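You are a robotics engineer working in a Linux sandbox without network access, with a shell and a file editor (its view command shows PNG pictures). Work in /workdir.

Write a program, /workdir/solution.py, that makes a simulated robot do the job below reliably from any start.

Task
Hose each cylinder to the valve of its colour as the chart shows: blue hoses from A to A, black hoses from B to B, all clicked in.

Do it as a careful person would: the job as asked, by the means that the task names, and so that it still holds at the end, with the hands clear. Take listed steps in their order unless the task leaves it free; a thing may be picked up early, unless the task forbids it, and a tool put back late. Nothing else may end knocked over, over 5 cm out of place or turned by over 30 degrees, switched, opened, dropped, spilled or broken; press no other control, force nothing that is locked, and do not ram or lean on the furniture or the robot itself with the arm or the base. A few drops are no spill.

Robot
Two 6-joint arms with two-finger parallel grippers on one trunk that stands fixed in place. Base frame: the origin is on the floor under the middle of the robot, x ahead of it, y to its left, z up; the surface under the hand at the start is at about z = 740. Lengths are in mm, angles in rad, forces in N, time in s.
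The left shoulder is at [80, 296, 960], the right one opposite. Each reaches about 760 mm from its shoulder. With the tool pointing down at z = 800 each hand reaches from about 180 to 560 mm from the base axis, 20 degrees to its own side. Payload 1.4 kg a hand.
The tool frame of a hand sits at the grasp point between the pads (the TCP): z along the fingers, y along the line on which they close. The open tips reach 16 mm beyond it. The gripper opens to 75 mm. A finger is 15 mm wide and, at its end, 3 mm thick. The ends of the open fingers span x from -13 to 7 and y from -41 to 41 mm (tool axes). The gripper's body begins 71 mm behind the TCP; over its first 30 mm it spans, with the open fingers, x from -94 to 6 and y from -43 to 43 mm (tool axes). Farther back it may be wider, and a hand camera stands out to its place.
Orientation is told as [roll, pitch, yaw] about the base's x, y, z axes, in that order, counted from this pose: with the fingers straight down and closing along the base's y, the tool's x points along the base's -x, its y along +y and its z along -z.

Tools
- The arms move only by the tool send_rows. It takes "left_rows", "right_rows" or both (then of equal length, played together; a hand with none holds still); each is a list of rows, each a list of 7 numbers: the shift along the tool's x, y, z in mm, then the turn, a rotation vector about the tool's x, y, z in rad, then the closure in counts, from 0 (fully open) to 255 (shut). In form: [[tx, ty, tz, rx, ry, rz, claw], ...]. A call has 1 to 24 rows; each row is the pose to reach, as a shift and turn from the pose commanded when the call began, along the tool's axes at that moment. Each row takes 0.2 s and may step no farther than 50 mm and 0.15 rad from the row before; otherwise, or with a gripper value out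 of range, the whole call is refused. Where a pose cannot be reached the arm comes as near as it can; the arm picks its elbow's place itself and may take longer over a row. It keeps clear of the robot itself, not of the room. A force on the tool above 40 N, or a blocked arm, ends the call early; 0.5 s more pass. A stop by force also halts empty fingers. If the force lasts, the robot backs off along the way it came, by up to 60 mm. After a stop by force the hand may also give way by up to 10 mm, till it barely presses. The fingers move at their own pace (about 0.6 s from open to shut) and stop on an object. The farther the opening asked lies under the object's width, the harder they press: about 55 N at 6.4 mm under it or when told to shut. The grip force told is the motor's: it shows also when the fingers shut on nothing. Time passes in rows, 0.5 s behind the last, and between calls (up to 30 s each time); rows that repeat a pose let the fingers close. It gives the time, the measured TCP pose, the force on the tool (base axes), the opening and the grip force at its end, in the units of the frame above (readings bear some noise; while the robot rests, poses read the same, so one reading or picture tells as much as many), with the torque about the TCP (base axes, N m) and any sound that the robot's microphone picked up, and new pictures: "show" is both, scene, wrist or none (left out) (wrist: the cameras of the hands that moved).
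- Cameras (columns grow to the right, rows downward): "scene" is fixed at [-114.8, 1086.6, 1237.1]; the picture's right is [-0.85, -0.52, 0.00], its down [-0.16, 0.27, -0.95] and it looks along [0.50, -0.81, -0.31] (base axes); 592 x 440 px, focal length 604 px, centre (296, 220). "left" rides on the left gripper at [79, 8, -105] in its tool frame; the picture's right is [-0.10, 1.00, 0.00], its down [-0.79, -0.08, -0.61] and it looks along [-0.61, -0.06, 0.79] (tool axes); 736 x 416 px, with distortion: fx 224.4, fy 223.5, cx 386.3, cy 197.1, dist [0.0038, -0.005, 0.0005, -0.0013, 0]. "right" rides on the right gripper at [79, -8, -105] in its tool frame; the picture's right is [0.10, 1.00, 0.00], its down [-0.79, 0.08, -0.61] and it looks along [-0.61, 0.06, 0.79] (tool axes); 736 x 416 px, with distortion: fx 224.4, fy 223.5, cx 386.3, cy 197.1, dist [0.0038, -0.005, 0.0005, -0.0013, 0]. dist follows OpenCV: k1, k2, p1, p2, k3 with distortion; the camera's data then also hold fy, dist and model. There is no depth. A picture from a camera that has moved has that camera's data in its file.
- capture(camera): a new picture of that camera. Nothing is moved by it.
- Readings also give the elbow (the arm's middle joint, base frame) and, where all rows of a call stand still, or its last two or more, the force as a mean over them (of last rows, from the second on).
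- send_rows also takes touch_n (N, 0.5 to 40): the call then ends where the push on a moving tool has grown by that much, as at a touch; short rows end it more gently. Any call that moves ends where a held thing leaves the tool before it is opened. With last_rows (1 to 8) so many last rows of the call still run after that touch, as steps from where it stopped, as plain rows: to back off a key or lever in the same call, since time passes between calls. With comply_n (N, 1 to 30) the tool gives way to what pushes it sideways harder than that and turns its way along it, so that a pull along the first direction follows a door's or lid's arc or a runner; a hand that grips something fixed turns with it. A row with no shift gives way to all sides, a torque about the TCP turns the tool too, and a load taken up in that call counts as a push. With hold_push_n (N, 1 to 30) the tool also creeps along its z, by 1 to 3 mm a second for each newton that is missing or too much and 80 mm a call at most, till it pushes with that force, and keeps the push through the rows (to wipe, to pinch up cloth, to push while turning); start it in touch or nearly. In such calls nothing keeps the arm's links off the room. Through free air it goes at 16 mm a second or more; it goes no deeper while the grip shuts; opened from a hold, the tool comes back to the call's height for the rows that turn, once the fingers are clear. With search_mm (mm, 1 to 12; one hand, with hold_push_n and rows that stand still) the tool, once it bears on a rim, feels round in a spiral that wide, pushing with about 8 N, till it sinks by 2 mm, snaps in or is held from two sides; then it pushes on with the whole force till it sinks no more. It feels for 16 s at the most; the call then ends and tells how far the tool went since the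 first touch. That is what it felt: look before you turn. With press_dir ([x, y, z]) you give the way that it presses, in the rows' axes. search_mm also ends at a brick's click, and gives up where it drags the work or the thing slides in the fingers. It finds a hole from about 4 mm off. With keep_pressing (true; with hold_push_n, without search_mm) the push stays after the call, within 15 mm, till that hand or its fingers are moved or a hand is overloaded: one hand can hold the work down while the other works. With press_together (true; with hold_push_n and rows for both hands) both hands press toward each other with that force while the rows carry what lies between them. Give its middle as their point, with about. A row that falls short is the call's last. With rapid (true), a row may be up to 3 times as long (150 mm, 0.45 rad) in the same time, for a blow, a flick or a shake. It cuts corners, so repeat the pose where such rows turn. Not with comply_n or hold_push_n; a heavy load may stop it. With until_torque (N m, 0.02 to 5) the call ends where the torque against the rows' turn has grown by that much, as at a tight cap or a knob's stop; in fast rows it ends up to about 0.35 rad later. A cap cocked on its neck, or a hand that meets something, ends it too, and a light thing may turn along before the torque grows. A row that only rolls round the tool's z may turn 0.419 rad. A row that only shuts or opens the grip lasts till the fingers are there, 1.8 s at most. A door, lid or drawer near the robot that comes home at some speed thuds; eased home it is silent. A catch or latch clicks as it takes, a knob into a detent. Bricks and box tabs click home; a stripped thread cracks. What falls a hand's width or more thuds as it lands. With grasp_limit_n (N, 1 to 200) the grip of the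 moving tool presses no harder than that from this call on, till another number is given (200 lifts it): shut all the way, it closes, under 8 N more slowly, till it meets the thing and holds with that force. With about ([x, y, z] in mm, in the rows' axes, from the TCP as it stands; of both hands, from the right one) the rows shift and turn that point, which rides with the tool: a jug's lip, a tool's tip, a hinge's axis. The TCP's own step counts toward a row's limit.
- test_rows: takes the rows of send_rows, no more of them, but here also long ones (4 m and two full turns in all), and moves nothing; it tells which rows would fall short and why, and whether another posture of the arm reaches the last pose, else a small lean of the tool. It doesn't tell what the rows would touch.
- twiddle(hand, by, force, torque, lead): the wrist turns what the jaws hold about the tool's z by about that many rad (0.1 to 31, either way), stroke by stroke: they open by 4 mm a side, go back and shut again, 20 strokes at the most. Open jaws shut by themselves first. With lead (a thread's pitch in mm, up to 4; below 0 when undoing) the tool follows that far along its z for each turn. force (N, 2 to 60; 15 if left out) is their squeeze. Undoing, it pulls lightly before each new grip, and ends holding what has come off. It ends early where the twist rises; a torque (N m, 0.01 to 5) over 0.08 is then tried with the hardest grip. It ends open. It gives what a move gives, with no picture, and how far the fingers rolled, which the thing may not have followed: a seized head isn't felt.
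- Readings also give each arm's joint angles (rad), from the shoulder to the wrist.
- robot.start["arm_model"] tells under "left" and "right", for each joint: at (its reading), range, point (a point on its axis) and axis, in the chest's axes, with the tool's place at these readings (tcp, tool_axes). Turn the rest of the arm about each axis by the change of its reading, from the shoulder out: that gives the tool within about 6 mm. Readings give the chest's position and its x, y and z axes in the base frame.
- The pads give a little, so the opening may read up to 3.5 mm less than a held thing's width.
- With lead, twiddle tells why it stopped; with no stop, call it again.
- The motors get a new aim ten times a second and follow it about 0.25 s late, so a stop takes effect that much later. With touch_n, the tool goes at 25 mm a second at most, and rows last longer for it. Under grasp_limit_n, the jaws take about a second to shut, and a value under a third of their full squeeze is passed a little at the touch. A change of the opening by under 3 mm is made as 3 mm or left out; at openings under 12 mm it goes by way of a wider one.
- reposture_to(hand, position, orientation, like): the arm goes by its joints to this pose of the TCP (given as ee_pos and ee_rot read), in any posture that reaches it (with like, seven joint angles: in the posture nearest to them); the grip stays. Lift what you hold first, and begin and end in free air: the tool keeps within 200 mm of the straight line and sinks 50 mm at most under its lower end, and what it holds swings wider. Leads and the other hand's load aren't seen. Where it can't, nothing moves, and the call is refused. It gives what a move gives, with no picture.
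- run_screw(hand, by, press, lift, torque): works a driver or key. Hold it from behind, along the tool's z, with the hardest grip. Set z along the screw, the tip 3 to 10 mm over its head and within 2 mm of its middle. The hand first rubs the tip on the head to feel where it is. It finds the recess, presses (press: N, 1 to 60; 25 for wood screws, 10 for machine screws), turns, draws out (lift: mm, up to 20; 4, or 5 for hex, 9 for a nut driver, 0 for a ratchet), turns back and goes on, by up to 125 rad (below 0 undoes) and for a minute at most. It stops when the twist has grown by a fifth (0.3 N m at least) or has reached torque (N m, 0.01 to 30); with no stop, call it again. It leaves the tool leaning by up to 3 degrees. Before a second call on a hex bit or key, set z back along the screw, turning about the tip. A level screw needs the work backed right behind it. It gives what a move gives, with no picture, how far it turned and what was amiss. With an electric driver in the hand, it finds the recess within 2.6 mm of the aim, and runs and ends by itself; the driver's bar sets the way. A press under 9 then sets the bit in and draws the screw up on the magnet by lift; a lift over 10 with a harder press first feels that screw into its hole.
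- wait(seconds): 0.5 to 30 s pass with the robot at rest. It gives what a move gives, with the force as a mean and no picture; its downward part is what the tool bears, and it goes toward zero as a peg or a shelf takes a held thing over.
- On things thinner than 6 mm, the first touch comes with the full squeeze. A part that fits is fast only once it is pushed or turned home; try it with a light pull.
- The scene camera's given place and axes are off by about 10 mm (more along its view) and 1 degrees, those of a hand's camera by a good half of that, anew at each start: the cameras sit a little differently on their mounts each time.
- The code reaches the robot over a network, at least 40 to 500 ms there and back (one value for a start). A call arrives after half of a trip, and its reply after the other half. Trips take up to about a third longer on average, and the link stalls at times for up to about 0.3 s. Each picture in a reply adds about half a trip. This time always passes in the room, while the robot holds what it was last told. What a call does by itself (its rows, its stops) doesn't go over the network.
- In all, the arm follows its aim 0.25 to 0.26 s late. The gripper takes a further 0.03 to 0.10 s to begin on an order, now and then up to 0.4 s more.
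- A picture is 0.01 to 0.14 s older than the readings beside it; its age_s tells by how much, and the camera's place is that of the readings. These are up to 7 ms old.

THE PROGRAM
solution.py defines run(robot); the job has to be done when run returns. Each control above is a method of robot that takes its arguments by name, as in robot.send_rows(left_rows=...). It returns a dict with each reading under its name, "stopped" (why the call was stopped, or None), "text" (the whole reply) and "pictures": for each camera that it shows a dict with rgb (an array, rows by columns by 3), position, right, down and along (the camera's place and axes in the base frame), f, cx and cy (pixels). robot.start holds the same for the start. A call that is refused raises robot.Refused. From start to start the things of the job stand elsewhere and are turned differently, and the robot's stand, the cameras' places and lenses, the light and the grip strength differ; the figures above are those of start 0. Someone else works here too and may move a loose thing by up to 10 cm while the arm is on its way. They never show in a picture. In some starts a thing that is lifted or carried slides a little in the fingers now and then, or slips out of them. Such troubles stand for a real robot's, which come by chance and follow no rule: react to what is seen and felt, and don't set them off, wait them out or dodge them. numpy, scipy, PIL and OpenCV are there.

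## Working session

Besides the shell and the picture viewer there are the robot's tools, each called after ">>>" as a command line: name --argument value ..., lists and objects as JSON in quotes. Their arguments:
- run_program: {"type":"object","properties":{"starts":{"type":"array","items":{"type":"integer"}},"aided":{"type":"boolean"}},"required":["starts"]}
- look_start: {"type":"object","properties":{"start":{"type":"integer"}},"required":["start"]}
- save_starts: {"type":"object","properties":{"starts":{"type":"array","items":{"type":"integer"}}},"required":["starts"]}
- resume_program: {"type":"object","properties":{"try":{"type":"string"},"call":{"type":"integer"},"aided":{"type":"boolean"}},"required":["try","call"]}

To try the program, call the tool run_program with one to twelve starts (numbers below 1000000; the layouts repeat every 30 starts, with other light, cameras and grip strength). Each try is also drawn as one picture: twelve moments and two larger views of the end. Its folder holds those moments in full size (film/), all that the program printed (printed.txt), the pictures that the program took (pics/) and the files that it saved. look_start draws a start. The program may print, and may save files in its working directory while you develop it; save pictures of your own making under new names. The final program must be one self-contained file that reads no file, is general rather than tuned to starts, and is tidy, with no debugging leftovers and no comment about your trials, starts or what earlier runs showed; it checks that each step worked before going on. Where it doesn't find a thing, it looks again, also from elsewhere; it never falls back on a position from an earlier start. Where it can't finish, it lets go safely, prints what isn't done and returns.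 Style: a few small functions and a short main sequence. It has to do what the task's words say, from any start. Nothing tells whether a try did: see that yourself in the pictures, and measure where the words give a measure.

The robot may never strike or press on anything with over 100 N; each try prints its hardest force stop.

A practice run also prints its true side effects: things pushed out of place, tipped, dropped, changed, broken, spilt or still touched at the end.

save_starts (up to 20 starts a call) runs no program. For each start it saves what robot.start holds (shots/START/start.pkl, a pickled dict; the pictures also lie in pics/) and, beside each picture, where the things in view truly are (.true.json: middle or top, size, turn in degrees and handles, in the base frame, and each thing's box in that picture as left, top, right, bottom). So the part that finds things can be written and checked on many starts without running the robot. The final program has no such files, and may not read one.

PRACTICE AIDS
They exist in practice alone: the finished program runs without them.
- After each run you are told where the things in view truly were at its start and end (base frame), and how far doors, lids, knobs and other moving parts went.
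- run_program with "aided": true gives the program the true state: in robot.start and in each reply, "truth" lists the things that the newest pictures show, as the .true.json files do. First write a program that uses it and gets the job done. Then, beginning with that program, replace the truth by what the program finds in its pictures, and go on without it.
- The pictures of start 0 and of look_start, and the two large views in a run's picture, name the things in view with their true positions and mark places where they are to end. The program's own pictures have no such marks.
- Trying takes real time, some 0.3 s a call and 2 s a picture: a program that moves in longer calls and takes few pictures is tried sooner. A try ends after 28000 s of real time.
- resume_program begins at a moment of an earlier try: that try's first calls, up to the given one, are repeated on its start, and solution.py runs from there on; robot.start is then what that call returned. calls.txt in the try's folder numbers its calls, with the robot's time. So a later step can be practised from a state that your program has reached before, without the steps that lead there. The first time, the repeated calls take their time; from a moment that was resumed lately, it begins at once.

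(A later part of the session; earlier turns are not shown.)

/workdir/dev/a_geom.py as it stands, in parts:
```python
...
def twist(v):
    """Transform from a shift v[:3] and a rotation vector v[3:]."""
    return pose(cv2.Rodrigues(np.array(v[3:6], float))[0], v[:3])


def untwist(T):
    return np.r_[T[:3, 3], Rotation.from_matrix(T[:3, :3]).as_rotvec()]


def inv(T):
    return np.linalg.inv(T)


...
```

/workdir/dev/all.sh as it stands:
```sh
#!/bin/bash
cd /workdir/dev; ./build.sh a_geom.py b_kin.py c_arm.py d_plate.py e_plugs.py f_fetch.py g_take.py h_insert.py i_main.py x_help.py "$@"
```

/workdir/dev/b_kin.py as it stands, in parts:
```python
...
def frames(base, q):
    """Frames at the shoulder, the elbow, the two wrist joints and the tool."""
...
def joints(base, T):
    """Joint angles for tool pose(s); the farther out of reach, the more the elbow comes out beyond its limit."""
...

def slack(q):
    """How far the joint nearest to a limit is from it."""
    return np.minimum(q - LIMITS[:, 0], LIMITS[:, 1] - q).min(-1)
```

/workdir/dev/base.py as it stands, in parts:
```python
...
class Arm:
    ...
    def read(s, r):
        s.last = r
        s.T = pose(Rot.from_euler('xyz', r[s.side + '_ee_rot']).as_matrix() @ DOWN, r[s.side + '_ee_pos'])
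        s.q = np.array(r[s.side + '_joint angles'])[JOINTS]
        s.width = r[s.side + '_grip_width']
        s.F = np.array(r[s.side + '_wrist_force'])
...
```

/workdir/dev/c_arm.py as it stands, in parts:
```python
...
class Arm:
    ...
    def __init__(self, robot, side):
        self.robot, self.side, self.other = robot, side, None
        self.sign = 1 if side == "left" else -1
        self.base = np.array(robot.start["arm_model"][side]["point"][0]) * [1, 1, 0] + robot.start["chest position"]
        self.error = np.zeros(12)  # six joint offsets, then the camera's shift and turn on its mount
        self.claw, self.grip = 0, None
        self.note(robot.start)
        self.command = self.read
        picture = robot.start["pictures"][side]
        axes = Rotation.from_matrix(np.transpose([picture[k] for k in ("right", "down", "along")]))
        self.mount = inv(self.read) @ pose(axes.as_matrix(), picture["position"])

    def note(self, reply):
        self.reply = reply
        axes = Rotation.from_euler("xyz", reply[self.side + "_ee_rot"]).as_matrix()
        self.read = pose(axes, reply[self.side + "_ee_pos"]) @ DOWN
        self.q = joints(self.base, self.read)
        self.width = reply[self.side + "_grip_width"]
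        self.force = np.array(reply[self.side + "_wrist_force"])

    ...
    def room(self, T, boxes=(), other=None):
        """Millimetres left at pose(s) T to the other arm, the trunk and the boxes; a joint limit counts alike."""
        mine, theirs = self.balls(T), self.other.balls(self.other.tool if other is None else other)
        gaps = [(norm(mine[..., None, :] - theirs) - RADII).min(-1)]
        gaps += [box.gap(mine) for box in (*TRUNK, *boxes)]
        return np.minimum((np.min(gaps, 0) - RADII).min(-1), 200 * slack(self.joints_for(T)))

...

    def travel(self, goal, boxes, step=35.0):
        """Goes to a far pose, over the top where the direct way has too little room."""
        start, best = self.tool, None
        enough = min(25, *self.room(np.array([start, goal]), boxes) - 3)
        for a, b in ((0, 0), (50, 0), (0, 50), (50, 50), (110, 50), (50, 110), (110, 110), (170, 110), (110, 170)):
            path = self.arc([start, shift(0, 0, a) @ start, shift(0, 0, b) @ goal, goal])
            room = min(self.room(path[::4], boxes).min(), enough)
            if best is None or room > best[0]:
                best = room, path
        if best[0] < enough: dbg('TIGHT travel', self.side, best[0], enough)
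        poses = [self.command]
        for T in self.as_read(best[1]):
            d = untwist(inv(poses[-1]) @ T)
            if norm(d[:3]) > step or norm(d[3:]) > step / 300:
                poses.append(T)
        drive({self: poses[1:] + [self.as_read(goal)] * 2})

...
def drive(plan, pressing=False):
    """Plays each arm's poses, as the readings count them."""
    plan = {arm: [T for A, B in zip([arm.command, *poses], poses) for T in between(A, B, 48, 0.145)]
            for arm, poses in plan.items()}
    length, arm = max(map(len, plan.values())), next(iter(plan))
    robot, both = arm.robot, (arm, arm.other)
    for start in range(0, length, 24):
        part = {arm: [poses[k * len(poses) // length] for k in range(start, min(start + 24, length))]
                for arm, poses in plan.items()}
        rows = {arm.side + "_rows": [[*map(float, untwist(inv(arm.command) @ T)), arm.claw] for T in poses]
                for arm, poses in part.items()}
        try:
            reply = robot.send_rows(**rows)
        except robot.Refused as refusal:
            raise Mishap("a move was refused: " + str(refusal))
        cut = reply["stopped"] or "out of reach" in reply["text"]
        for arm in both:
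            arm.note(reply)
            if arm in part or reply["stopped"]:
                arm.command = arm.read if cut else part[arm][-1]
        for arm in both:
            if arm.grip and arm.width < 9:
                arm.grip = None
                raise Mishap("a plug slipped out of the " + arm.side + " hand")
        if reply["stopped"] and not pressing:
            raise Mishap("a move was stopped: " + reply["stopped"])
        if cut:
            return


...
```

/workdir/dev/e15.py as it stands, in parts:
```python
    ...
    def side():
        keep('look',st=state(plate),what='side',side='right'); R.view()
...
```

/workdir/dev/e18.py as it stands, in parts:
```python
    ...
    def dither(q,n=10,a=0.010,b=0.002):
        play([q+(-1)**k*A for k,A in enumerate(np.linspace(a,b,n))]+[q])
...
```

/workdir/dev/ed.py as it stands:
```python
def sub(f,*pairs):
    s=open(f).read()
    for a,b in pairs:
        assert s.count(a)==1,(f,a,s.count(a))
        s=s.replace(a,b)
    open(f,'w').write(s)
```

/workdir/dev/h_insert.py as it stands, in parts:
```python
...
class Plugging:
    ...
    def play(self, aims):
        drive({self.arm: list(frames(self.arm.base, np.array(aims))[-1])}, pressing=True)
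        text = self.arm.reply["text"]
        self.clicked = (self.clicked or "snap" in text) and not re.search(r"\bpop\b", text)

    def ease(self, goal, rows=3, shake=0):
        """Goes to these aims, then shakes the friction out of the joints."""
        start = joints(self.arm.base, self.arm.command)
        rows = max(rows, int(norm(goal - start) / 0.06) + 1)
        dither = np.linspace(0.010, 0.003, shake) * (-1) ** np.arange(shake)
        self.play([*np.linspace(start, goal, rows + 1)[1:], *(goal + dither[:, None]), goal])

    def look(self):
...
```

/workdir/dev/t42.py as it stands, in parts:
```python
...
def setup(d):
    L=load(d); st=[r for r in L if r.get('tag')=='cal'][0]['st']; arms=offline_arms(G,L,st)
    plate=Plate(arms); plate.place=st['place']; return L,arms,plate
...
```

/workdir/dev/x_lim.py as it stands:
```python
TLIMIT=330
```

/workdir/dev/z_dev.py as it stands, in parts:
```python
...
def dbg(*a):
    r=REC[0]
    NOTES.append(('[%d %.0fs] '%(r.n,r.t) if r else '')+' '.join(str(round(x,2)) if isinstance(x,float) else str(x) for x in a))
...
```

View /workdir/v/m.png

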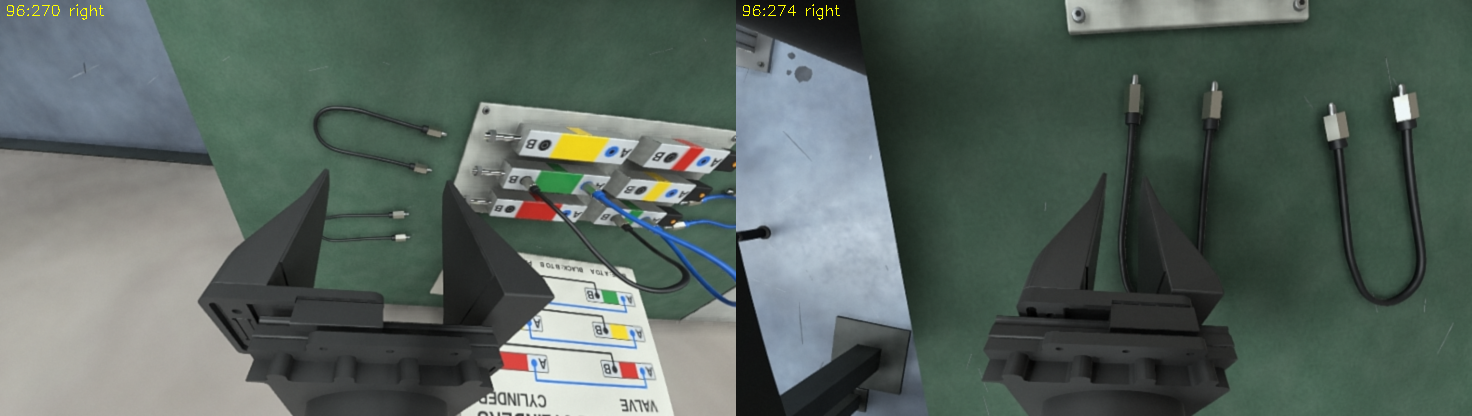

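```bash
cd /workdir/dev; python3 - <<'EOF'
from t42 import *
np.set_printoptions(precision=1)
L,arms,plate=setup('051_start96')
cmd={}
for r in L:
    if r.get('call') not in('start','send_rows','wait'): continue
    for a in arms:
        a.note(r)
        if r['call']=='start': cmd[a.side]=a.read
        rows=r['kw'].get(a.side+'_rows')
        if r.get('stopped') or (rows and 'out of reach' in r['text']): cmd[a.side]=a.read
        elif rows: cmd[a.side]=cmd[a.side]@twist(rows[-1][:6])
    if 225<=r['n']<=233 or r['n'] in (150,160,240,250,255,260,264,266,267,269,272,273,275):
        print(r['n'],*[(a.side[0],a.read[:3,3],(a.read-cmd[a.side])[:3,3],np.degrees(untwist(a.read@inv(cmd[a.side]))[3:]),a.force) for a in arms],list(r['kw']))
    if r['n']==227: print(r['text'])
EOF
grep -l "reposture" *.py
```

```text
150 ('l', array([514.5, 130.6, 913.3]), array([-2.1, -0.7, -3.8]), array([-0.1,  0.6,  0.1]), array([ 4.4,  0.5, -1.2])) ('r', array([ 451.3, -133.5,  955. ]), array([ 0.8,  0.3, -3.6]), array([0.1, 0.2, 0.3]), array([ 0.7,  0. , -0.2])) ['left_rows']
160 ('l', array([293.5, 328.2, 789.3]), array([ 0.9,  1.3, -0.2]), array([ 0.2, -0. , -0.3]), array([-1.2, -0.3,  0.4])) ('r', array([ 253.9, -431.9,  960.2]), array([ 1.1,  1.8, -1.3]), array([ 0.2, -0.2,  0.2]), array([ 0.7, -0.5,  0.2])) ['left_rows']
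226 ('l', array([505.9, 156.6, 792.5]), array([ 32.8, -15.2,  37.2]), array([-4.5, -8.9, -2.2]), array([ 0.8, -0.9,  7.8])) ('r', array([444.5,  -1.9, 801.8]), array([38.5, 30.6, 49.5]), array([  7.1, -10.6,   1. ]), array([1.8, 2.7, 5.7])) ['left_rows']
227 ('l', array([506.7, 154.6, 794.1]), array([0., 0., 0.]), array([-0., -0., -0.]), array([-0.1,  0.8,  0.6])) ('r', array([445. ,  -0.8, 798. ]), array([0., 0., 0.]), array([0., 0., 0.]), array([ 1.6,  1.7, -1.4])) ['right_rows']
t: 359.5
left_ee_pos: [506.7, 154.6, 794.1]
left_ee_rot: [-0.063, -0.932, -1.105]
left_wrist_force: [-0.1, 0.8, 0.6]
left_torque: [-0.01, -0.04, -0.01]
left_grip_width: 13.4
left_grasp_force: 59.1
left_joint angles: [0.11, 0.688, 0.0, 1.883, -0.002, 0.785, -0.785]
left_elbow: [246.1, 279.0, 1164.1]
right_ee_pos: [445.0, -0.8, 798.0]
right_ee_rot: [0.027, -1.004, 0.923]
right_wrist_force: [1.6, 1.7, -1.4]
right_torque: [0.07, -0.05, -0.01]
right_grip_width: 12.9
right_grasp_force: 59.6
right_joint angles: [0.569, 0.623, 0.0, 2.157, -0.607, 1.25, -0.197]
right_elbow: [206.1, -206.0, 1174.0]
right joints allow a turn about the tool's z of: [2.269, -1.745]
chest position: [0.1, 0.1, 960.1]
chest axes: [[1.0, 0.0, -0.0001], [0.0, 1.0, -0.0001], [0.0001, 0.0001, 1.0]]
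heard: snap
stops so far: 1, the hardest at 40 N
stopped in row 6 (right hand): the force on the tool passed its limit at 40 N (the readings are from after the stop); the commanded pose is now the measured one
228 ('l', array([506.7, 154.7, 793.9]), array([ 0. ,  0.1, -0.2]), array([-0., -0., -0.]), array([0.2, 0.6, 0.3])) ('r', array([445.7,  -1.5, 798.4]), array([ 0.3, -0.8, -2.7]), array([-0.3, -0.3,  0.2]), array([ 0.9,  0.6, -1. ])) ['right_rows']
229 ('l', array([505.4, 155.8, 787. ]), array([ 32.5, -12.6,  33.6]), array([-3.7, -8.7, -1.7]), array([-2. , -1.1,  7.3])) ('r', array([445.9,  -1.6, 798.3]), array([ 0.5, -0.9, -2.8]), array([-0.3, -0.3,  0.1]), array([ 0.8,  0.8, -0.7])) ['left_rows']
230 ('l', array([506.8, 155.6, 788.2]), array([ 1.3, -0.1, -2. ]), array([-0.6, -0.8, -0.1]), array([-1.7, -2.5,  0. ])) ('r', array([445.7,  -1.5, 798.4]), array([ 0.3, -0.8, -2.7]), array([-0.3, -0.3,  0.2]), array([-0.4, -0.4,  2.6])) ['left_rows']
231 ('l', array([503.9, 156.4, 786.5]), array([-1.6,  0.7, -3.7]), array([-0.1,  0.1,  0.1]), array([ 1.1, -0.6,  0. ])) ('r', array([445.7,  -1.5, 798.4]), array([ 0.3, -0.8, -2.7]), array([-0.3, -0.2,  0.2]), array([-0.3,  1.3,  0.2])) ['left_rows']
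232 ('l', array([503.9, 156.4, 786.5]), array([-1.6,  0.7, -3.7]), array([-0. ,  0. ,  0.1]), array([ 0.5, -0.7, -0.6])) ('r', array([440.6,  -4.8, 792.8]), array([-4.8, -4.1, -8.3]), array([-1.4,  1.6,  0.1]), array([ 1.2, -0.3, -0.3])) ['right_rows']
233 ('l', array([497.3, 166.3, 787. ]), array([-4. ,  1.6, -4.5]), array([0. , 0.6, 0.5]), array([ 2.6, -0.4, -2.1])) ('r', array([440.6,  -4.8, 792.8]), array([-4.8, -4.1, -8.3]), array([-1.4,  1.6,  0.1]), array([ 0.4, -0.2, -0.7])) ['left_rows']
240 ('l', array([495.3, 184.4, 849.5]), array([-3.1,  1.7, -5.3]), array([0.4, 0.8, 0.3]), array([ 0.6,  0.3, -0.6])) ('r', array([440.6,  -4.9, 792.9]), array([-4.8, -4.2, -8.2]), array([-1.4,  1.6, -0. ]), array([ 0.3,  1. , -0.4])) ['left_rows']
250 ('l', array([488.4, 184.6, 948.2]), array([-1.3,  0.9, -4.7]), array([0.4, 0.6, 0.2]), array([-0.5,  0.3, -0.5])) ('r', array([429.1, -21.4, 794.4]), array([-2.8, -2. , -5.2]), array([-0.6,  0.8,  0.3]), array([ 1.2,  0.8, -1. ])) ['right_rows']
255 ('l', array([488.4, 184.6, 948.4]), array([-1.3,  0.9, -4.5]), array([0.4, 0.6, 0.2]), array([-0.1, -0.2,  0.1])) ('r', array([423.8, -29.6, 836.7]), array([ -6.7,  -4.2, -10.2]), array([-1.5,  2.5,  0.1]), array([-2.8,  0. ,  0.6])) ['right_rows']
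260 ('l', array([488.5, 184.5, 948.6]), array([-1.2,  0.8, -4.3]), array([0.3, 0.6, 0.1]), array([-0.4,  0.5, -0.8])) ('r', array([428.4, -27.4, 895.5]), array([ -2.1,  -2. , -12.7]), array([-1.6,  2.4, -0. ]), array([-0.1,  0.8, -0.6])) ['right_rows']
264 ('l', array([488.2, 184.5, 948.8]), array([-1.5,  0.8, -4.1]), array([0.4, 0.6, 0.2]), array([ 0.7, -1. , -0.6])) ('r', array([422.3, -30.9, 948.2]), array([ -0.2,  -0.5, -10.5]), array([-1.5,  2.3,  0.1]), array([-0.3, -0.5, -0.1])) ['right_rows']
266 ('l', array([234.3, 434.4, 962.2]), array([-0.9, -1.5, -0.9]), array([0.3, 0.2, 0.2]), array([ 0.8, -0.3,  0.1])) ('r', array([422.8, -31.2, 949.5]), array([ 0.3, -0.8, -9.2]), array([-1.8,  2. , -0.2]), array([ 0.7,  1. , -0.2])) ['right_rows']
267 ('l', array([234.3, 434.4, 962.2]), array([-0.9, -1.5, -0.9]), array([0.3, 0.2, 0.2]), array([ 0.7,  0.5, -0.5])) ('r', array([ 261. , -304.6,  956.8]), array([ 1.9, -0.6,  5.4]), array([-1.2,  2. ,  0. ]), array([0.7, 0. , 0. ])) ['right_rows']
269 ('l', array([234.2, 434.4, 962.2]), array([-1. , -1.5, -0.9]), array([0.3, 0.2, 0.2]), array([ 0.7, -0.1, -0.1])) ('r', array([ 369.5, -301. ,  955.9]), array([ 0.4, -0.3,  4.3]), array([-1.8,  1.7, -0.2]), array([ 2. , -0.8,  1.3])) ['right_rows']
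272 ('l', array([234.1, 434.4, 962.2]), array([-1.1, -1.5, -0.9]), array([0.3, 0.2, 0.2]), array([ 0.8, -0.1, -0.3])) ('r', array([ 384.1, -300. ,  834.9]), array([-4.9, -3.2,  2.3]), array([-1.9,  1.8,  0.3]), array([1. , 0. , 0.4])) ['right_rows']
273 ('l', array([234. , 434.4, 962.2]), array([-1.2, -1.5, -0.9]), array([0.3, 0.2, 0.2]), array([0.5, 0.1, 0. ])) ('r', array([ 383.9, -303.2,  788.6]), array([-5.3, -6.3,  6.1]), array([-2. ,  1.6, -0.1]), array([-0.2, -0.5,  0.3])) ['right_rows']
275 ('l', array([233.9, 434.5, 962.2]), array([-1.3, -1.4, -0.9]), array([0.3, 0.2, 0.2]), array([ 0.9, -0.1,  0.7])) ('r', array([ 389.6, -248.9,  780.2]), array([-10. ,  -5.6,  -2.1]), array([-1.7,  2. ,  0.2]), array([ 1.3, -1.2, -0.6])) ['right_rows']
e11.py
```

```bash
cd /workdir/dev; python3 - <<'EOF'
from ed import sub
sub('c_arm.py',
("        self.claw, self.grip = 0, None\n","        self.claw, self.grip, self.doubts = 0, None, 0\n"),
('''        """Goes to a far pose, over the top where the direct way has too little room."""
''','''        """Goes to a far pose, over the top where the direct way has too little room."""
        if self.doubts:
            self.recall()
'''),
('''    def travel(self, goal''','''    def recall(self):
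        """A stop leaves the commanded pose in doubt; in free air, with the friction shaken out, it is what the arm reads."""
        drive({self: [*frames(self.base, shaken(joints(self.base, self.command), 6))[-1], self.command]})
        dbg('  recall', self.side, untwist(inv(self.command) @ self.read) * [1, 1, 1, 57, 57, 57])
        self.command, self.doubts = self.read, self.doubts - 1

    def travel(self, goal'''),
("""                arm.command = arm.read if cut else part[arm][-1]
""","""                arm.command, arm.doubts = (arm.read, 2) if cut else (part[arm][-1], arm.doubts)
"""))
sub('b_kin.py',
('''def slack(q):''','''def shaken(q, strokes):
    """Joint angles that swing about q, less and less, and end there: that shakes the friction out."""
    return q + np.r_[np.linspace(0.010, 0.003, strokes) * (-1) ** np.arange(strokes), 0][:, None]


def slack(q):'''))
sub('h_insert.py',
('''        """Goes to these aims, then shakes the friction out of the joints."""
''','''        """Goes to these aims, and shakes the joints there with so many strokes."""
'''),
("""        dither = np.linspace(0.010, 0.003, shake) * (-1) ** np.arange(shake)
        self.play([*np.linspace(start, goal, rows + 1)[1:], *(goal + dither[:, None]), goal])
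""","""        self.play([*np.linspace(start, goal, rows + 1)[1:], *shaken(goal, shake)])
"""))
EOF
grep -c "stopped in row" ../runs/049_*/notes.txt; grep -h "stopped in row" ../runs/049_*/notes.txt | cut -c1-120 | head -20; echo "TLIMIT=1700" > x_lim.py; ./all.sh x_lim.py; rm -rf ../dev_bak_052; cp -r ../dev ../dev_bak_052
```

```text
../runs/049_start102/notes.txt:4
../runs/049_start105/notes.txt:7
../runs/049_start109/notes.txt:0
../runs/049_start113/notes.txt:0
../runs/049_start68/notes.txt:2
../runs/049_start71/notes.txt:1
../runs/049_start74/notes.txt:0
../runs/049_start81/notes.txt:1
../runs/049_start92/notes.txt:11
../runs/049_start95/notes.txt:1
../runs/049_start96/notes.txt:5
../runs/049_start99/notes.txt:1
[118 198s]   >> stopped in row 17 (right hand): the arm was blocked; the commanded pose is now the measured one
[520 746s]   >> left hand out of reach, approached as far as the arm can: row 5 (row 5: the arm would meet the robot's b
[1026 1603s]   >> stopped in row 8 (left hand): the force on the tool passed its limit at 40 N (the readings are from af
[1026 1603s] MISHAP a move was stopped: stopped in row 8 (left hand): the force on the tool passed its limit at 40 N (th
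[225 348s]   >> heard: snap | stopped in row 6 (left hand): the force on the tool passed its limit at 40 N (the readings
[645 968s]   >> stopped in row 8 (left hand): the arm was blocked; the commanded pose is now the measured one
[662 996s]   >> stopped in row 7 (left hand): the arm was blocked; the commanded pose is now the measured one
[665 1004s]   >> stopped in row 9 (left hand): the arm was blocked; the commanded pose is now the measured one
[691 1041s]   >> stopped in row 7 (left hand): the arm was blocked; the commanded pose is now the measured one
[939 1425s]   >> stopped in row 2 (left hand): the force on the tool passed its limit at 40 N (the readings are from aft
[939 1425s] MISHAP a move was stopped: stopped in row 2 (left hand): the force on the tool passed its limit at 40 N (the
[616 912s]   >> stopped in row 2 (left hand): the force on the tool passed its limit at 44 N (the readings are from afte
[649 955s]   >> stopped in row 2 (left hand): the force on the tool passed its limit at 42 N (the readings are from afte
[315 480s]   >> heard: thud | stopped in row 6 (right hand): the held thing left the tool; the commanded pose is now the
[369 646s]   >> heard: snap | stopped in row 5 (left hand): the force on the tool passed its limit at 40 N (the readings
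[444 639s]   >> heard: snap | stopped in row 5 (right hand): the force on the tool passed its limit at 40 N (the reading
[499 712s]   >> stopped in row 2 (right hand): the held thing left the tool; the commanded pose is now the measured one
[499 712s] MISHAP a move was stopped: stopped in row 2 (right hand): the held thing left the tool; the commanded pose is
[621 891s]   >> left hand out of reach, approached as far as the arm can: row 3 (row 3: the arm would meet the robot's b
[623 894s]   >> left hand out of reach, approached as far as the arm can: row 4 (row 4: the arm would meet the robot's b
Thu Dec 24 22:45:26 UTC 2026
```

>>> run_program --starts '[102,81,68,92,96,74,95,71,113,105,99,109]' --aided true

```text
start 102: the program ran to its end; ended at 1325 s after 954 calls; force stops 1, the hardest at 40 N; side effects: none; picture: runs/052_start102/film.png
truly, at the start (base frame, mm): blue air hose middle [444.0, 543.0, 746.0]; blue hose plug middle [376.0, 469.0, 747.0], turned -26.0 degrees; blue hose plug middle [418.0, 446.0, 747.0], turned -31.0 degrees; blue air hose middle [448.0, 510.0, 749.0]; blue hose plug middle [475.0, 421.0, 748.0], turned -177.0 degrees; blue hose plug middle [499.0, 428.0, 747.0], turned -135.0 degrees; blue air hose middle [602.0, 499.0, 744.0]; blue hose plug middle [612.0, 396.0, 746.0], turned 23.0 degrees; blue hose plug middle [669.0, 421.0, 746.0], turned 23.0 degrees; black air hose middle [294.0, -139.0, 744.0]; black hose plug middle [290.0, -36.0, 746.0], turned -15.0 degrees; black hose plug middle [350.0, -52.0, 746.0], turned -15.0 degrees; black air hose middle [513.0, -234.0, 744.0]; black hose plug middle [453.0, -151.0, 746.0], turned 19.0 degrees; black hose plug middle [506.0, -133.0, 746.0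], turned 22.0 degrees; black air hose middle [563.0, -235.0, 747.0]
truly, at the end (base frame, mm): blue air hose middle [495.0, 161.0, 857.0]; blue hose plug middle [445.0, 243.0, 788.0], turned -176.0 degrees; blue hose plug middle [555.0, 105.0, 787.0], turned 128.0 degrees; blue air hose middle [470.0, 180.0, 880.0]; blue hose plug middle [444.0, 105.0, 787.0], turned -39.0 degrees; blue hose plug middle [501.0, 244.0, 788.0], turned 38.0 degrees; blue air hose middle [528.0, 172.0, 880.0]; blue hose plug middle [556.0, 244.0, 788.0], turned -152.0 degrees; blue hose plug middle [500.0, 105.0, 787.0], turned 157.0 degrees; black air hose middle [522.0, 101.0, 871.0]; black hose plug middle [500.0, 11.0, 788.0], turned 180.0 degrees; black hose plug middle [556.0, 192.0, 788.0], turned -161.0 degrees; black air hose middle [480.0, 106.0, 874.0]; black hose plug middle [444.0, 11.0, 788.0], turned 179.0 degrees; black hose plug middle [500.0, 192.0, 788.0], turned 166.0 degrees; black air hose middle [507.0, 107.0, 871.0]

start 81: the program ran to its end; ended at 1888 s after 967 calls; force stops 0; side effects: none; picture: runs/052_start81/film.png
truly, at the start (base frame, mm): blue air hose middle [312.0, 444.0, 744.0]; blue hose plug middle [313.0, 341.0, 746.0], turned 18.0 degrees; blue hose plug middle [372.0, 360.0, 746.0], turned 18.0 degrees; blue air hose middle [500.0, 468.0, 744.0]; blue hose plug middle [472.0, 369.0, 746.0], turned 1.0 degrees; blue hose plug middle [534.0, 371.0, 746.0], turned 1.0 degrees; blue air hose middle [667.0, 488.0, 744.0]; blue hose plug middle [626.0, 393.0, 746.0], turned -6.0 degrees; blue hose plug middle [688.0, 387.0, 746.0], turned -6.0 degrees; black air hose middle [318.0, -185.0, 744.0]; black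 hose plug middle [346.0, -85.0, 746.0], turned -33.0 degrees; black hose plug middle [398.0, -119.0, 746.0], turned -33.0 degrees; black air hose middle [523.0, -275.0, 745.0]; black hose plug middle [470.0, -192.0, 746.0], turned 16.0 degrees; black hose plug middle [496.0, -182.0, 747.0], turned 35.0 degrees; black air hose middle [559.0, -281.0, 747.0]
truly, at the end (base frame, mm): blue air hose middle [498.0, 175.0, 870.0]; blue hose plug middle [445.0, 244.0, 788.0], turned -172.0 degrees; blue hose plug middle [556.0, 106.0, 788.0], turned 133.0 degrees; blue air hose middle [529.0, 173.0, 881.0]; blue hose plug middle [556.0, 244.0, 788.0], turned -154.0 degrees; blue hose plug middle [500.0, 105.0, 787.0], turned 174.0 degrees; blue air hose middle [667.0, 488.0, 744.0]; blue hose plug middle [626.0, 393.0, 746.0], turned -6.0 degrees; blue hose plug middle [688.0, 387.0, 746.0], turned -6.0 degrees; black air hose middle [527.0, 104.0, 873.0]; black hose plug middle [500.0, 11.0, 788.0], turned 180.0 degrees; black hose plug middle [556.0, 192.0, 787.0], turned -168.0 degrees; black air hose middle [387.0, -374.0, 752.0]; black hose plug middle [324.0, -265.0, 750.0], turned 53.0 degrees; black air hose middle [497.0, 100.0, 870.0]; black hose plug middle [556.0, 11.0, 788.0], turned -16.0 degrees
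TimeoutError

start 68: the program ran to its end; ended at 1569 s after 1090 calls; force stops 0; side effects: none; picture: runs/052_start68/film.png
truly, at the start (base frame, mm): blue air hose middle [349.0, 483.0, 744.0]; blue hose plug middle [334.0, 381.0, 746.0], turned 9.0 degrees; blue hose plug middle [395.0, 391.0, 746.0], turned 9.0 degrees; blue air hose middle [365.0, 388.0, 747.0]; blue hose plug middle [336.0, 289.0, 746.0], turned 6.0 degrees; blue hose plug middle [398.0, 295.0, 746.0], turned 5.0 degrees; blue air hose middle [623.0, 399.0, 744.0]; blue hose plug middle [561.0, 317.0, 746.0], turned -19.0 degrees; blue hose plug middle [620.0, 296.0, 746.0], turned -19.0 degrees; black air hose middle [244.0, -183.0, 744.0]; black hose plug middle [230.0, -81.0, 746.0], turned -9.0 degrees; black hose plug middle [291.0, -91.0, 746.0], turned -9.0 degrees; black air hose middle [405.0, -313.0, 744.0]; black hose plug middle [361.0, -219.0, 746.0], turned 7.0 degrees; black hose plug middle [423.0, -211.0, 746.0], turned 7.0 degrees; black air hose middle [497.0, -273.0, 744.0]
truly, at the end (base frame, mm): blue air hose middle [404.0, 128.0, 870.0]; blue hose plug middle [346.0, 195.0, 789.0], turned -154.0 degrees; blue hose plug middle [456.0, 56.0, 788.0], turned 144.0 degrees; blue air hose middle [374.0, 123.0, 859.0]; blue hose plug middle [344.0, 56.0, 788.0], turned 180.0 degrees; blue hose plug middle [400.0, 194.0, 788.0], turned -137.0 degrees; blue air hose middle [425.0, 131.0, 870.0]; blue hose plug middle [400.0, 55.0, 787.0], turned -62.0 degrees; blue hose plug middle [456.0, 194.0, 788.0], turned 28.0 degrees; black air hose middle [423.0, 55.0, 864.0]; black hose plug middle [400.0, -39.0, 788.0], turned 177.0 degrees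; black hose plug middle [456.0, 142.0, 788.0], turned -154.0 degrees; black air hose middle [368.0, 50.0, 858.0]; black hose plug middle [345.0, -39.0, 788.0], turned 173.0 degrees; black hose plug middle [400.0, 142.0, 788.0], turned -141.0 degrees; black air hose middle [396.0, 50.0, 870.0]

start 92: the program ran to its end; ended at 1627 s after 1092 calls; force stops 1, the hardest at 40 N; side effects: air blue hose0 is still touched; picture: runs/052_start92/film.png
truly, at the start (base frame, mm): blue air hose middle [237.0, 303.0, 744.0]; blue hose plug middle [238.0, 199.0, 746.0], turned 18.0 degrees; blue hose plug middle [297.0, 218.0, 746.0], turned 18.0 degrees; blue air hose middle [401.0, 349.0, 744.0]; blue hose plug middle [366.0, 252.0, 746.0], turned -3.0 degrees; blue hose plug middle [428.0, 249.0, 746.0], turned -3.0 degrees; blue air hose middle [547.0, 326.0, 744.0]; blue hose plug middle [520.0, 227.0, 746.0], turned 2.0 degrees; blue hose plug middle [582.0, 229.0, 746.0], turned 2.0 degrees; black air hose middle [238.0, -300.0, 744.0]; black hose plug middle [237.0, -196.0, 746.0], turned -17.0 degrees; black hose plug middle [296.0, -214.0, 747.0], turned -17.0 degrees; black air hose middle [345.0, -395.0, 744.0]; black hose plug middle [293.0, -306.0, 746.0], turned 13.0 degrees; black hose plug middle [354.0, -292.0, 746.0], turned 13.0 degrees; black air hose middle [473.0, -432.0, 744.0]
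truly, at the end (base frame, mm): blue air hose middle [179.0, -265.0, 825.0]; blue hose plug middle [219.0, -236.0, 751.0], turned -87.0 degrees; blue hose plug middle [241.0, -245.0, 752.0], turned -77.0 degrees; blue air hose middle [385.0, 25.0, 878.0]; blue hose plug middle [400.0, 94.0, 788.0], turned -144.0 degrees; blue hose plug middle [344.0, -45.0, 787.0], turned 128.0 degrees; blue air hose middle [419.0, 20.0, 876.0]; blue hose plug middle [400.0, -45.0, 788.0], turned 132.0 degrees; blue hose plug middle [456.0, 94.0, 788.0], turned -158.0 degrees; black air hose middle [393.0, -50.0, 872.0]; black hose plug middle [456.0, -139.0, 788.0], turned 166.0 degrees; black hose plug middle [344.0, 42.0, 788.0], turned -128.0 degrees; black air hose middle [420.0, -42.0, 875.0]; black hose plug middle [456.0, 42.0, 788.0], turned -150.0 degrees; black hose plug middle [400.0, -139.0, 788.0], turned -180.0 degrees; black air hose middle [377.0, -43.0, 872.0]
Not done: the blue hose of the near valve

start 96: the program ran to its end; ended at 1204 s after 807 calls; force stops 1, the hardest at 40 N; side effects: none; picture: runs/052_start96/film.png
truly, at the start (base frame, mm): blue air hose middle [325.0, 363.0, 744.0]; blue hose plug middle [288.0, 266.0, 746.0], turned -3.0 degrees; blue hose plug middle [350.0, 263.0, 746.0], turned -3.0 degrees; blue air hose middle [434.0, 409.0, 744.0]; blue hose plug middle [393.0, 315.0, 746.0], turned -6.0 degrees; blue hose plug middle [455.0, 308.0, 746.0], turned -6.0 degrees; blue air hose middle [497.0, 352.0, 744.0]; blue hose plug middle [479.0, 245.0, 746.0], turned 20.0 degrees; blue hose plug middle [537.0, 267.0, 746.0], turned 20.0 degrees; black air hose middle [313.0, -319.0, 744.0]; black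 hose plug middle [302.0, -217.0, 746.0], turned -12.0 degrees; black hose plug middle [363.0, -229.0, 746.0], turned -12.0 degrees; black air hose middle [418.0, -335.0, 744.0]; black hose plug middle [401.0, -233.0, 746.0], turned -8.0 degrees; black hose plug middle [462.0, -242.0, 746.0], turned -8.0 degrees; black air hose middle [612.0, -356.0, 744.0]
truly, at the end (base frame, mm): blue air hose middle [475.0, 75.0, 880.0]; blue hose plug middle [506.0, 144.0, 788.0], turned -153.0 degrees; blue hose plug middle [450.0, 5.0, 787.0], turned 174.0 degrees; blue air hose middle [449.0, 68.0, 874.0]; blue hose plug middle [394.0, 144.0, 788.0], turned -176.0 degrees; blue hose plug middle [506.0, 5.0, 788.0], turned -159.0 degrees; blue air hose middle [402.0, 80.0, 873.0]; blue hose plug middle [450.0, 144.0, 788.0], turned -144.0 degrees; blue hose plug middle [395.0, 5.0, 788.0], turned 123.0 degrees; black air hose middle [468.0, 3.0, 872.0]; black hose plug middle [450.0, -89.0, 788.0], turned 176.0 degrees; black hose plug middle [506.0, 92.0, 787.0], turned 172.0 degrees; black air hose middle [423.0, 1.0, 873.0]; black hose plug middle [394.0, -90.0, 787.0], turned 175.0 degrees; black hose plug middle [450.0, 92.0, 788.0], turned 175.0 degrees; black air hose middle [456.0, 7.0, 872.0]

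start 74: the program ran to its end; ended at 1708 s after 1326 calls; force stops 0; side effects: air blue hose0 b is still touched; picture: runs/052_start74/film.png
truly, at the start (base frame, mm): blue air hose middle [239.0, 360.0, 746.0]; blue hose plug middle [206.0, 273.0, 748.0], turned 148.0 degrees; blue hose plug middle [231.0, 264.0, 747.0], turned -174.0 degrees; blue air hose middle [332.0, 320.0, 744.0]; blue hose plug middle [348.0, 218.0, 746.0], turned 27.0 degrees; blue hose plug middle [404.0, 246.0, 746.0], turned 26.0 degrees; blue air hose middle [472.0, 365.0, 744.0]; blue hose plug middle [448.0, 264.0, 746.0], turned 4.0 degrees; blue hose plug middle [510.0, 269.0, 746.0], turned 4.0 degrees; black air hose middle [256.0, -409.0, 746.0]; black hose plug middle [233.0, -310.0, 747.0], turned -4.0 degrees; black hose plug middle [290.0, -312.0, 747.0], turned -3.0 degrees; black air hose middle [280.0, -331.0, 744.0]; black hose plug middle [282.0, -227.0, 746.0], turned -19.0 degrees; black hose plug middle [341.0, -248.0, 746.0], turned -19.0 degrees; black air hose middle [483.0, -336.0, 744.0]
truly, at the end (base frame, mm): blue air hose middle [375.0, 361.0, 841.0]; blue hose plug middle [435.0, 273.0, 750.0], turned -127.0 degrees; blue hose plug middle [326.0, 276.0, 918.0], turned 169.0 degrees; blue air hose middle [367.0, 30.0, 879.0]; blue hose plug middle [400.0, 94.0, 787.0], turned -132.0 degrees; blue hose plug middle [344.0, -44.0, 788.0], turned 129.0 degrees; blue air hose middle [420.0, 38.0, 851.0]; blue hose plug middle [456.0, 94.0, 788.0], turned -147.0 degrees; blue hose plug middle [400.0, -44.0, 788.0], turned 126.0 degrees; black air hose middle [366.0, -48.0, 872.0]; black hose plug middle [345.0, -139.0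, 788.0], turned 174.0 degrees; black hose plug middle [400.0, 42.0, 788.0], turned -144.0 degrees; black air hose middle [228.0, 148.0, 769.0]; black hose plug middle [165.0, 221.0, 749.0], turned 25.0 degrees; black hose plug middle [230.0, 190.0, 754.0], turned -180.0 degrees; black air hose middle [425.0, -45.0, 876.0]
TimeoutError

start 95: the program ran to its end; ended at 1331 s after 895 calls; force stops 0; side effects: none; picture: runs/052_start95/film.png
truly, at the start (base frame, mm): blue air hose middle [432.0, 421.0, 744.0]; blue hose plug middle [353.0, 361.0, 746.0], turned -33.0 degrees; blue hose plug middle [396.0, 322.0, 747.0], turned -36.0 degrees; blue air hose middle [461.0, 412.0, 749.0]; blue hose plug middle [466.0, 313.0, 747.0], turned 21.0 degrees; blue hose plug middle [512.0, 323.0, 747.0], turned 13.0 degrees; blue air hose middle [575.0, 440.0, 744.0]; blue hose plug middle [573.0, 337.0, 746.0], turned 16.0 degrees; blue hose plug middle [632.0, 354.0, 746.0], turned 16.0 degrees; black air hose middle [366.0, -295.0, 744.0]; black hose plug middle [367.0, -192.0, 746.0], turned -19.0 degrees; black hose plug middle [434.0, -214.0, 746.0], turned -22.0 degrees; black air hose middle [431.0, -258.0, 746.0]; black hose plug middle [407.0, -158.0, 747.0], turned -6.0 degrees; black hose plug middle [469.0, -160.0, 747.0], turned -5.0 degrees; black air hose middle [676.0, -244.0, 744.0]
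truly, at the end (base frame, mm): blue air hose middle [481.0, 124.0, 880.0]; blue hose plug middle [444.0, 55.0, 787.0], turned -39.0 degrees; blue hose plug middle [501.0, 194.0, 788.0], turned 34.0 degrees; blue air hose middle [500.0, 124.0, 874.0]; blue hose plug middle [444.0, 194.0, 788.0], turned -179.0 degrees; blue hose plug middle [556.0, 56.0, 788.0], turned 179.0 degrees; blue air hose middle [524.0, 127.0, 879.0]; blue hose plug middle [556.0, 194.0, 788.0], turned -154.0 degrees; blue hose plug middle [500.0, 55.0, 787.0], turned 157.0 degrees; black air hose middle [517.0, 58.0, 871.0]; black hose plug middle [500.0, -39.0, 788.0], turned 175.0 degrees; black hose plug middle [556.0, 142.0, 788.0], turned 149.0 degrees; black air hose middle [473.0, 52.0, 873.0]; black hose plug middle [444.0, -39.0, 787.0], turned 178.0 degrees; black hose plug middle [500.0, 142.0, 788.0], turned 163.0 degrees; black air hose middle [495.0, 53.0, 871.0]

start 71: the program ran to its end; ended at 1745 s after 1242 calls; force stops 1, the hardest at 40 N; side effects: air black hose2 b is still touched; air black hose2 is still touched; picture: runs/052_start71/film.png
truly, at the start (base frame, mm): blue air hose middle [327.0, 316.0, 745.0]; blue hose plug middle [247.0, 258.0, 746.0], turned -37.0 degrees; blue hose plug middle [280.0, 226.0, 746.0], turned -44.0 degrees; blue air hose middle [372.0, 308.0, 745.0]; blue hose plug middle [354.0, 209.0, 747.0], turned 8.0 degrees; blue hose plug middle [413.0, 211.0, 746.0], turned 8.0 degrees; blue air hose middle [562.0, 287.0, 744.0]; blue hose plug middle [502.0, 202.0, 746.0], turned -17.0 degrees; blue hose plug middle [562.0, 184.0, 746.0], turned -18.0 degrees; black air hose middle [237.0, -344.0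, 744.0]; black hose plug middle [203.0, -245.0, 746.0], turned 2.0 degrees; black hose plug middle [265.0, -246.0, 746.0], turned 2.0 degrees; black air hose middle [290.0, -329.0, 750.0]; black hose plug middle [372.0, -277.0, 748.0], turned 134.0 degrees; black hose plug middle [378.0, -299.0, 747.0], turned 97.0 degrees; black air hose middle [507.0, -396.0, 744.0]
truly, at the end (base frame, mm): blue air hose middle [304.0, 446.0, 746.0]; blue hose plug middle [236.0, 381.0, 747.0], turned 127.0 degrees; blue hose plug middle [252.0, 363.0, 748.0], turned 156.0 degrees; blue air hose middle [424.0, 42.0, 865.0]; blue hose plug middle [346.0, 95.0, 788.0], turned -141.0 degrees; blue hose plug middle [456.0, -44.0, 788.0], turned 151.0 degrees; blue air hose middle [418.0, 30.0, 878.0]; blue hose plug middle [456.0, 94.0, 788.0], turned -154.0 degrees; blue hose plug middle [400.0, -44.0, 788.0], turned 134.0 degrees; black air hose middle [414.0, -43.0, 875.0]; black hose plug middle [455.0, 42.0, 788.0], turned -177.0 degrees; black hose plug middle [400.0, -139.0, 788.0], turned -177.0 degrees; black air hose middle [366.0, -52.0, 872.0]; black hose plug middle [400.0, 42.0, 788.0], turned 34.0 degrees; black hose plug middle [344.0, -139.0, 788.0], turned -6.0 degrees; black air hose middle [240.0, 2.0, 913.0]
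TimeoutError

start 113: the program ran to its end; ended at 1749 s after 1151 calls; force stops 93, the hardest at 50 N; side effects: none; picture: runs/052_start113/film.png
truly, at the start (base frame, mm): blue air hose middle [365.0, 203.0, 744.0]; blue hose plug middle [331.0, 106.0, 746.0], turned -2.0 degrees; blue hose plug middle [393.0, 104.0, 746.0], turned -2.0 degrees; blue air hose middle [449.0, 257.0, 744.0]; blue hose plug middle [463.0, 155.0, 746.0], turned 25.0 degrees; blue hose plug middle [519.0, 181.0, 746.0], turned 25.0 degrees; blue air hose middle [686.0, 190.0, 744.0]; blue hose plug middle [632.0, 108.0, 746.0], turned -24.0 degrees; blue hose plug middle [689.0, 83.0, 746.0], turned -24.0 degrees; black air hose middle [391.0, -450.0, 744.0]; black hose plug middle [360.0, -352.0, 746.0], turned 0.0 degrees; black hose plug middle [422.0, -352.0, 746.0], turned 0.0 degrees; black air hose middle [504.0, -419.0, 744.0]; black hose plug middle [479.0, -318.0, 746.0], turned -4.0 degrees; black hose plug middle [541.0, -322.0, 746.0], turned -4.0 degrees; black air hose middle [729.0, -327.0, 744.0]
truly, at the end (base frame, mm): blue air hose middle [366.0, 203.0, 744.0]; blue hose plug middle [331.0, 106.0, 746.0], turned -2.0 degrees; blue hose plug middle [393.0, 104.0, 746.0], turned -2.0 degrees; blue air hose middle [449.0, 257.0, 744.0]; blue hose plug middle [463.0, 155.0, 746.0], turned 25.0 degrees; blue hose plug middle [519.0, 181.0, 746.0], turned 25.0 degrees; blue air hose middle [686.0, 190.0, 744.0]; blue hose plug middle [632.0, 108.0, 746.0], turned -24.0 degrees; blue hose plug middle [689.0, 83.0, 746.0], turned -24.0 degrees; black air hose middle [386.0, -47.0, 763.0]; black hose plug middle [323.0, -99.0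, 747.0], turned -3.0 degrees; black hose plug middle [294.0, -44.0, 746.0], turned -97.0 degrees; black air hose middle [258.0, 83.0, 693.0]; black hose plug middle [307.0, 200.0, 749.0], turned 94.0 degrees; black hose plug middle [261.0, 89.0, 550.0], turned -109.0 degrees; black air hose middle [327.0, 138.0, 756.0]
TimeoutError

start 105: the program ran to its end; ended at 1245 s after 827 calls; force stops 0; side effects: none; picture: runs/052_start105/film.png
truly, at the start (base frame, mm): blue air hose middle [390.0, 271.0, 744.0]; blue hose plug middle [335.0, 184.0, 746.0], turned -15.0 degrees; blue hose plug middle [394.0, 168.0, 746.0], turned -15.0 degrees; blue air hose middle [544.0, 329.0, 744.0]; blue hose plug middle [476.0, 252.0, 746.0], turned -24.0 degrees; blue hose plug middle [532.0, 226.0, 746.0], turned -24.0 degrees; blue air hose middle [727.0, 305.0, 744.0]; blue hose plug middle [647.0, 240.0, 746.0], turned -33.0 degrees; blue hose plug middle [699.0, 206.0, 746.0], turned -33.0 degrees; black air hose middle [347.0, -340.0, 744.0]; black hose plug middle [323.0, -239.0, 746.0], turned -4.0 degrees; black hose plug middle [385.0, -244.0, 746.0], turned -4.0 degrees; black air hose middle [548.0, -356.0, 744.0]; black hose plug middle [478.0, -280.0, 746.0], turned 25.0 degrees; black hose plug middle [534.0, -254.0, 746.0], turned 25.0 degrees; black air hose middle [674.0, -324.0, 744.0]
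truly, at the end (base frame, mm): blue air hose middle [526.0, 25.0, 880.0]; blue hose plug middle [556.0, 94.0, 787.0], turned -154.0 degrees; blue hose plug middle [500.0, -45.0, 787.0], turned 156.0 degrees; blue air hose middle [500.0, 21.0, 874.0]; blue hose plug middle [444.0, 94.0, 788.0], turned -177.0 degrees; blue hose plug middle [556.0, -45.0, 788.0], turned -174.0 degrees; blue air hose middle [473.0, 25.0, 880.0]; blue hose plug middle [500.0, 94.0, 788.0], turned -144.0 degrees; blue hose plug middle [445.0, -45.0, 788.0], turned 153.0 degrees; black air hose middle [518.0, -46.0, 872.0]; black hose plug middle [500.0, -140.0, 787.0], turned 178.0 degrees; black hose plug middle [556.0, 42.0, 788.0], turned 169.0 degrees; black air hose middle [474.0, -48.0, 873.0]; black hose plug middle [444.0, -140.0, 787.0], turned 176.0 degrees; black hose plug middle [500.0, 42.0, 787.0], turned 178.0 degrees; black air hose middle [506.0, -42.0, 872.0]

start 99: the program ran to its end; ended at 1153 s after 791 calls; force stops 1, the hardest at 40 N; side effects: none; picture: runs/052_start99/film.png
truly, at the start (base frame, mm): blue air hose middle [323.0, 293.0, 744.0]; blue hose plug middle [280.0, 200.0, 746.0], turned -7.0 degrees; blue hose plug middle [342.0, 192.0, 746.0], turned -7.0 degrees; blue air hose middle [495.0, 290.0, 744.0]; blue hose plug middle [467.0, 191.0, 746.0], turned 1.0 degrees; blue hose plug middle [529.0, 192.0, 746.0], turned 1.0 degrees; blue air hose middle [619.0, 297.0, 744.0]; blue hose plug middle [609.0, 195.0, 746.0], turned 12.0 degrees; blue hose plug middle [670.0, 207.0, 746.0], turned 12.0 degrees; black air hose middle [390.0, -435.0, 744.0]; black hose plug middle [363.0, -335.0, 746.0], turned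 -3.0 degrees; black hose plug middle [425.0, -338.0, 746.0], turned -3.0 degrees; black air hose middle [469.0, -355.0, 744.0]; black hose plug middle [439.0, -256.0, 746.0], turned 0.0 degrees; black hose plug middle [501.0, -257.0, 746.0], turned 0.0 degrees; black air hose middle [632.0, -377.0, 744.0]
truly, at the end (base frame, mm): blue air hose middle [516.0, 23.0, 875.0]; blue hose plug middle [556.0, 94.0, 788.0], turned -154.0 degrees; blue hose plug middle [500.0, -45.0, 787.0], turned 155.0 degrees; blue air hose middle [503.0, 25.0, 875.0]; blue hose plug middle [445.0, 94.0, 788.0], turned -175.0 degrees; blue hose plug middle [555.0, -45.0, 788.0], turned 180.0 degrees; blue air hose middle [482.0, 23.0, 880.0]; blue hose plug middle [501.0, 94.0, 788.0], turned -146.0 degrees; blue hose plug middle [445.0, -45.0, 788.0], turned 132.0 degrees; black air hose middle [518.0, -44.0, 873.0]; black hose plug middle [500.0, -139.0, 788.0], turned 176.0 degrees; black hose plug middle [556.0, 42.0, 788.0], turned 150.0 degrees; black air hose middle [473.0, -46.0, 872.0]; black hose plug middle [444.0, -139.0, 787.0], turned 179.0 degrees; black hose plug middle [500.0, 42.0, 787.0], turned 180.0 degrees; black air hose middle [495.0, -57.0, 870.0]

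start 109: the program ran to its end; ended at 1170 s after 793 calls; force stops 0; side effects: none; picture: runs/052_start109/film.png
truly, at the start (base frame, mm): blue air hose middle [308.0, 213.0, 744.0]; blue hose plug middle [279.0, 114.0, 746.0], turned 1.0 degrees; blue hose plug middle [341.0, 116.0, 746.0], turned 1.0 degrees; blue air hose middle [438.0, 332.0, 744.0]; blue hose plug middle [465.0, 233.0, 746.0], turned 33.0 degrees; blue hose plug middle [517.0, 266.0, 746.0], turned 33.0 degrees; blue air hose middle [593.0, 302.0, 744.0]; blue hose plug middle [563.0, 204.0, 746.0], turned 1.0 degrees; blue hose plug middle [625.0, 204.0, 746.0], turned 1.0 degrees; black air hose middle [345.0, -397.0, 744.0]; black hose plug middle [360.0, -295.0, 746.0], turned -26.0 degrees; black hose plug middle [416.0, -322.0, 746.0], turned -26.0 degrees; black air hose middle [509.0, -354.0, 744.0]; black hose plug middle [457.0, -265.0, 746.0], turned 13.0 degrees; black hose plug middle [517.0, -252.0, 746.0], turned 13.0 degrees; black air hose middle [709.0, -385.0, 744.0]
truly, at the end (base frame, mm): blue air hose middle [512.0, 22.0, 875.0]; blue hose plug middle [556.0, 94.0, 787.0], turned -153.0 degrees; blue hose plug middle [500.0, -45.0, 787.0], turned 161.0 degrees; blue air hose middle [481.0, 22.0, 880.0]; blue hose plug middle [500.0, 94.0, 788.0], turned -143.0 degrees; blue hose plug middle [444.0, -45.0, 787.0], turned 156.0 degrees; blue air hose middle [502.0, 27.0, 875.0]; blue hose plug middle [445.0, 94.0, 788.0], turned -177.0 degrees; blue hose plug middle [555.0, -45.0, 788.0], turned -178.0 degrees; black air hose middle [518.0, -44.0, 872.0]; black hose plug middle [500.0, -139.0, 788.0], turned 173.0 degrees; black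 hose plug middle [556.0, 42.0, 788.0], turned 165.0 degrees; black air hose middle [473.0, -46.0, 872.0]; black hose plug middle [444.0, -139.0, 788.0], turned 178.0 degrees; black hose plug middle [500.0, 42.0, 787.0], turned -180.0 degrees; black air hose middle [494.0, -56.0, 871.0]
```

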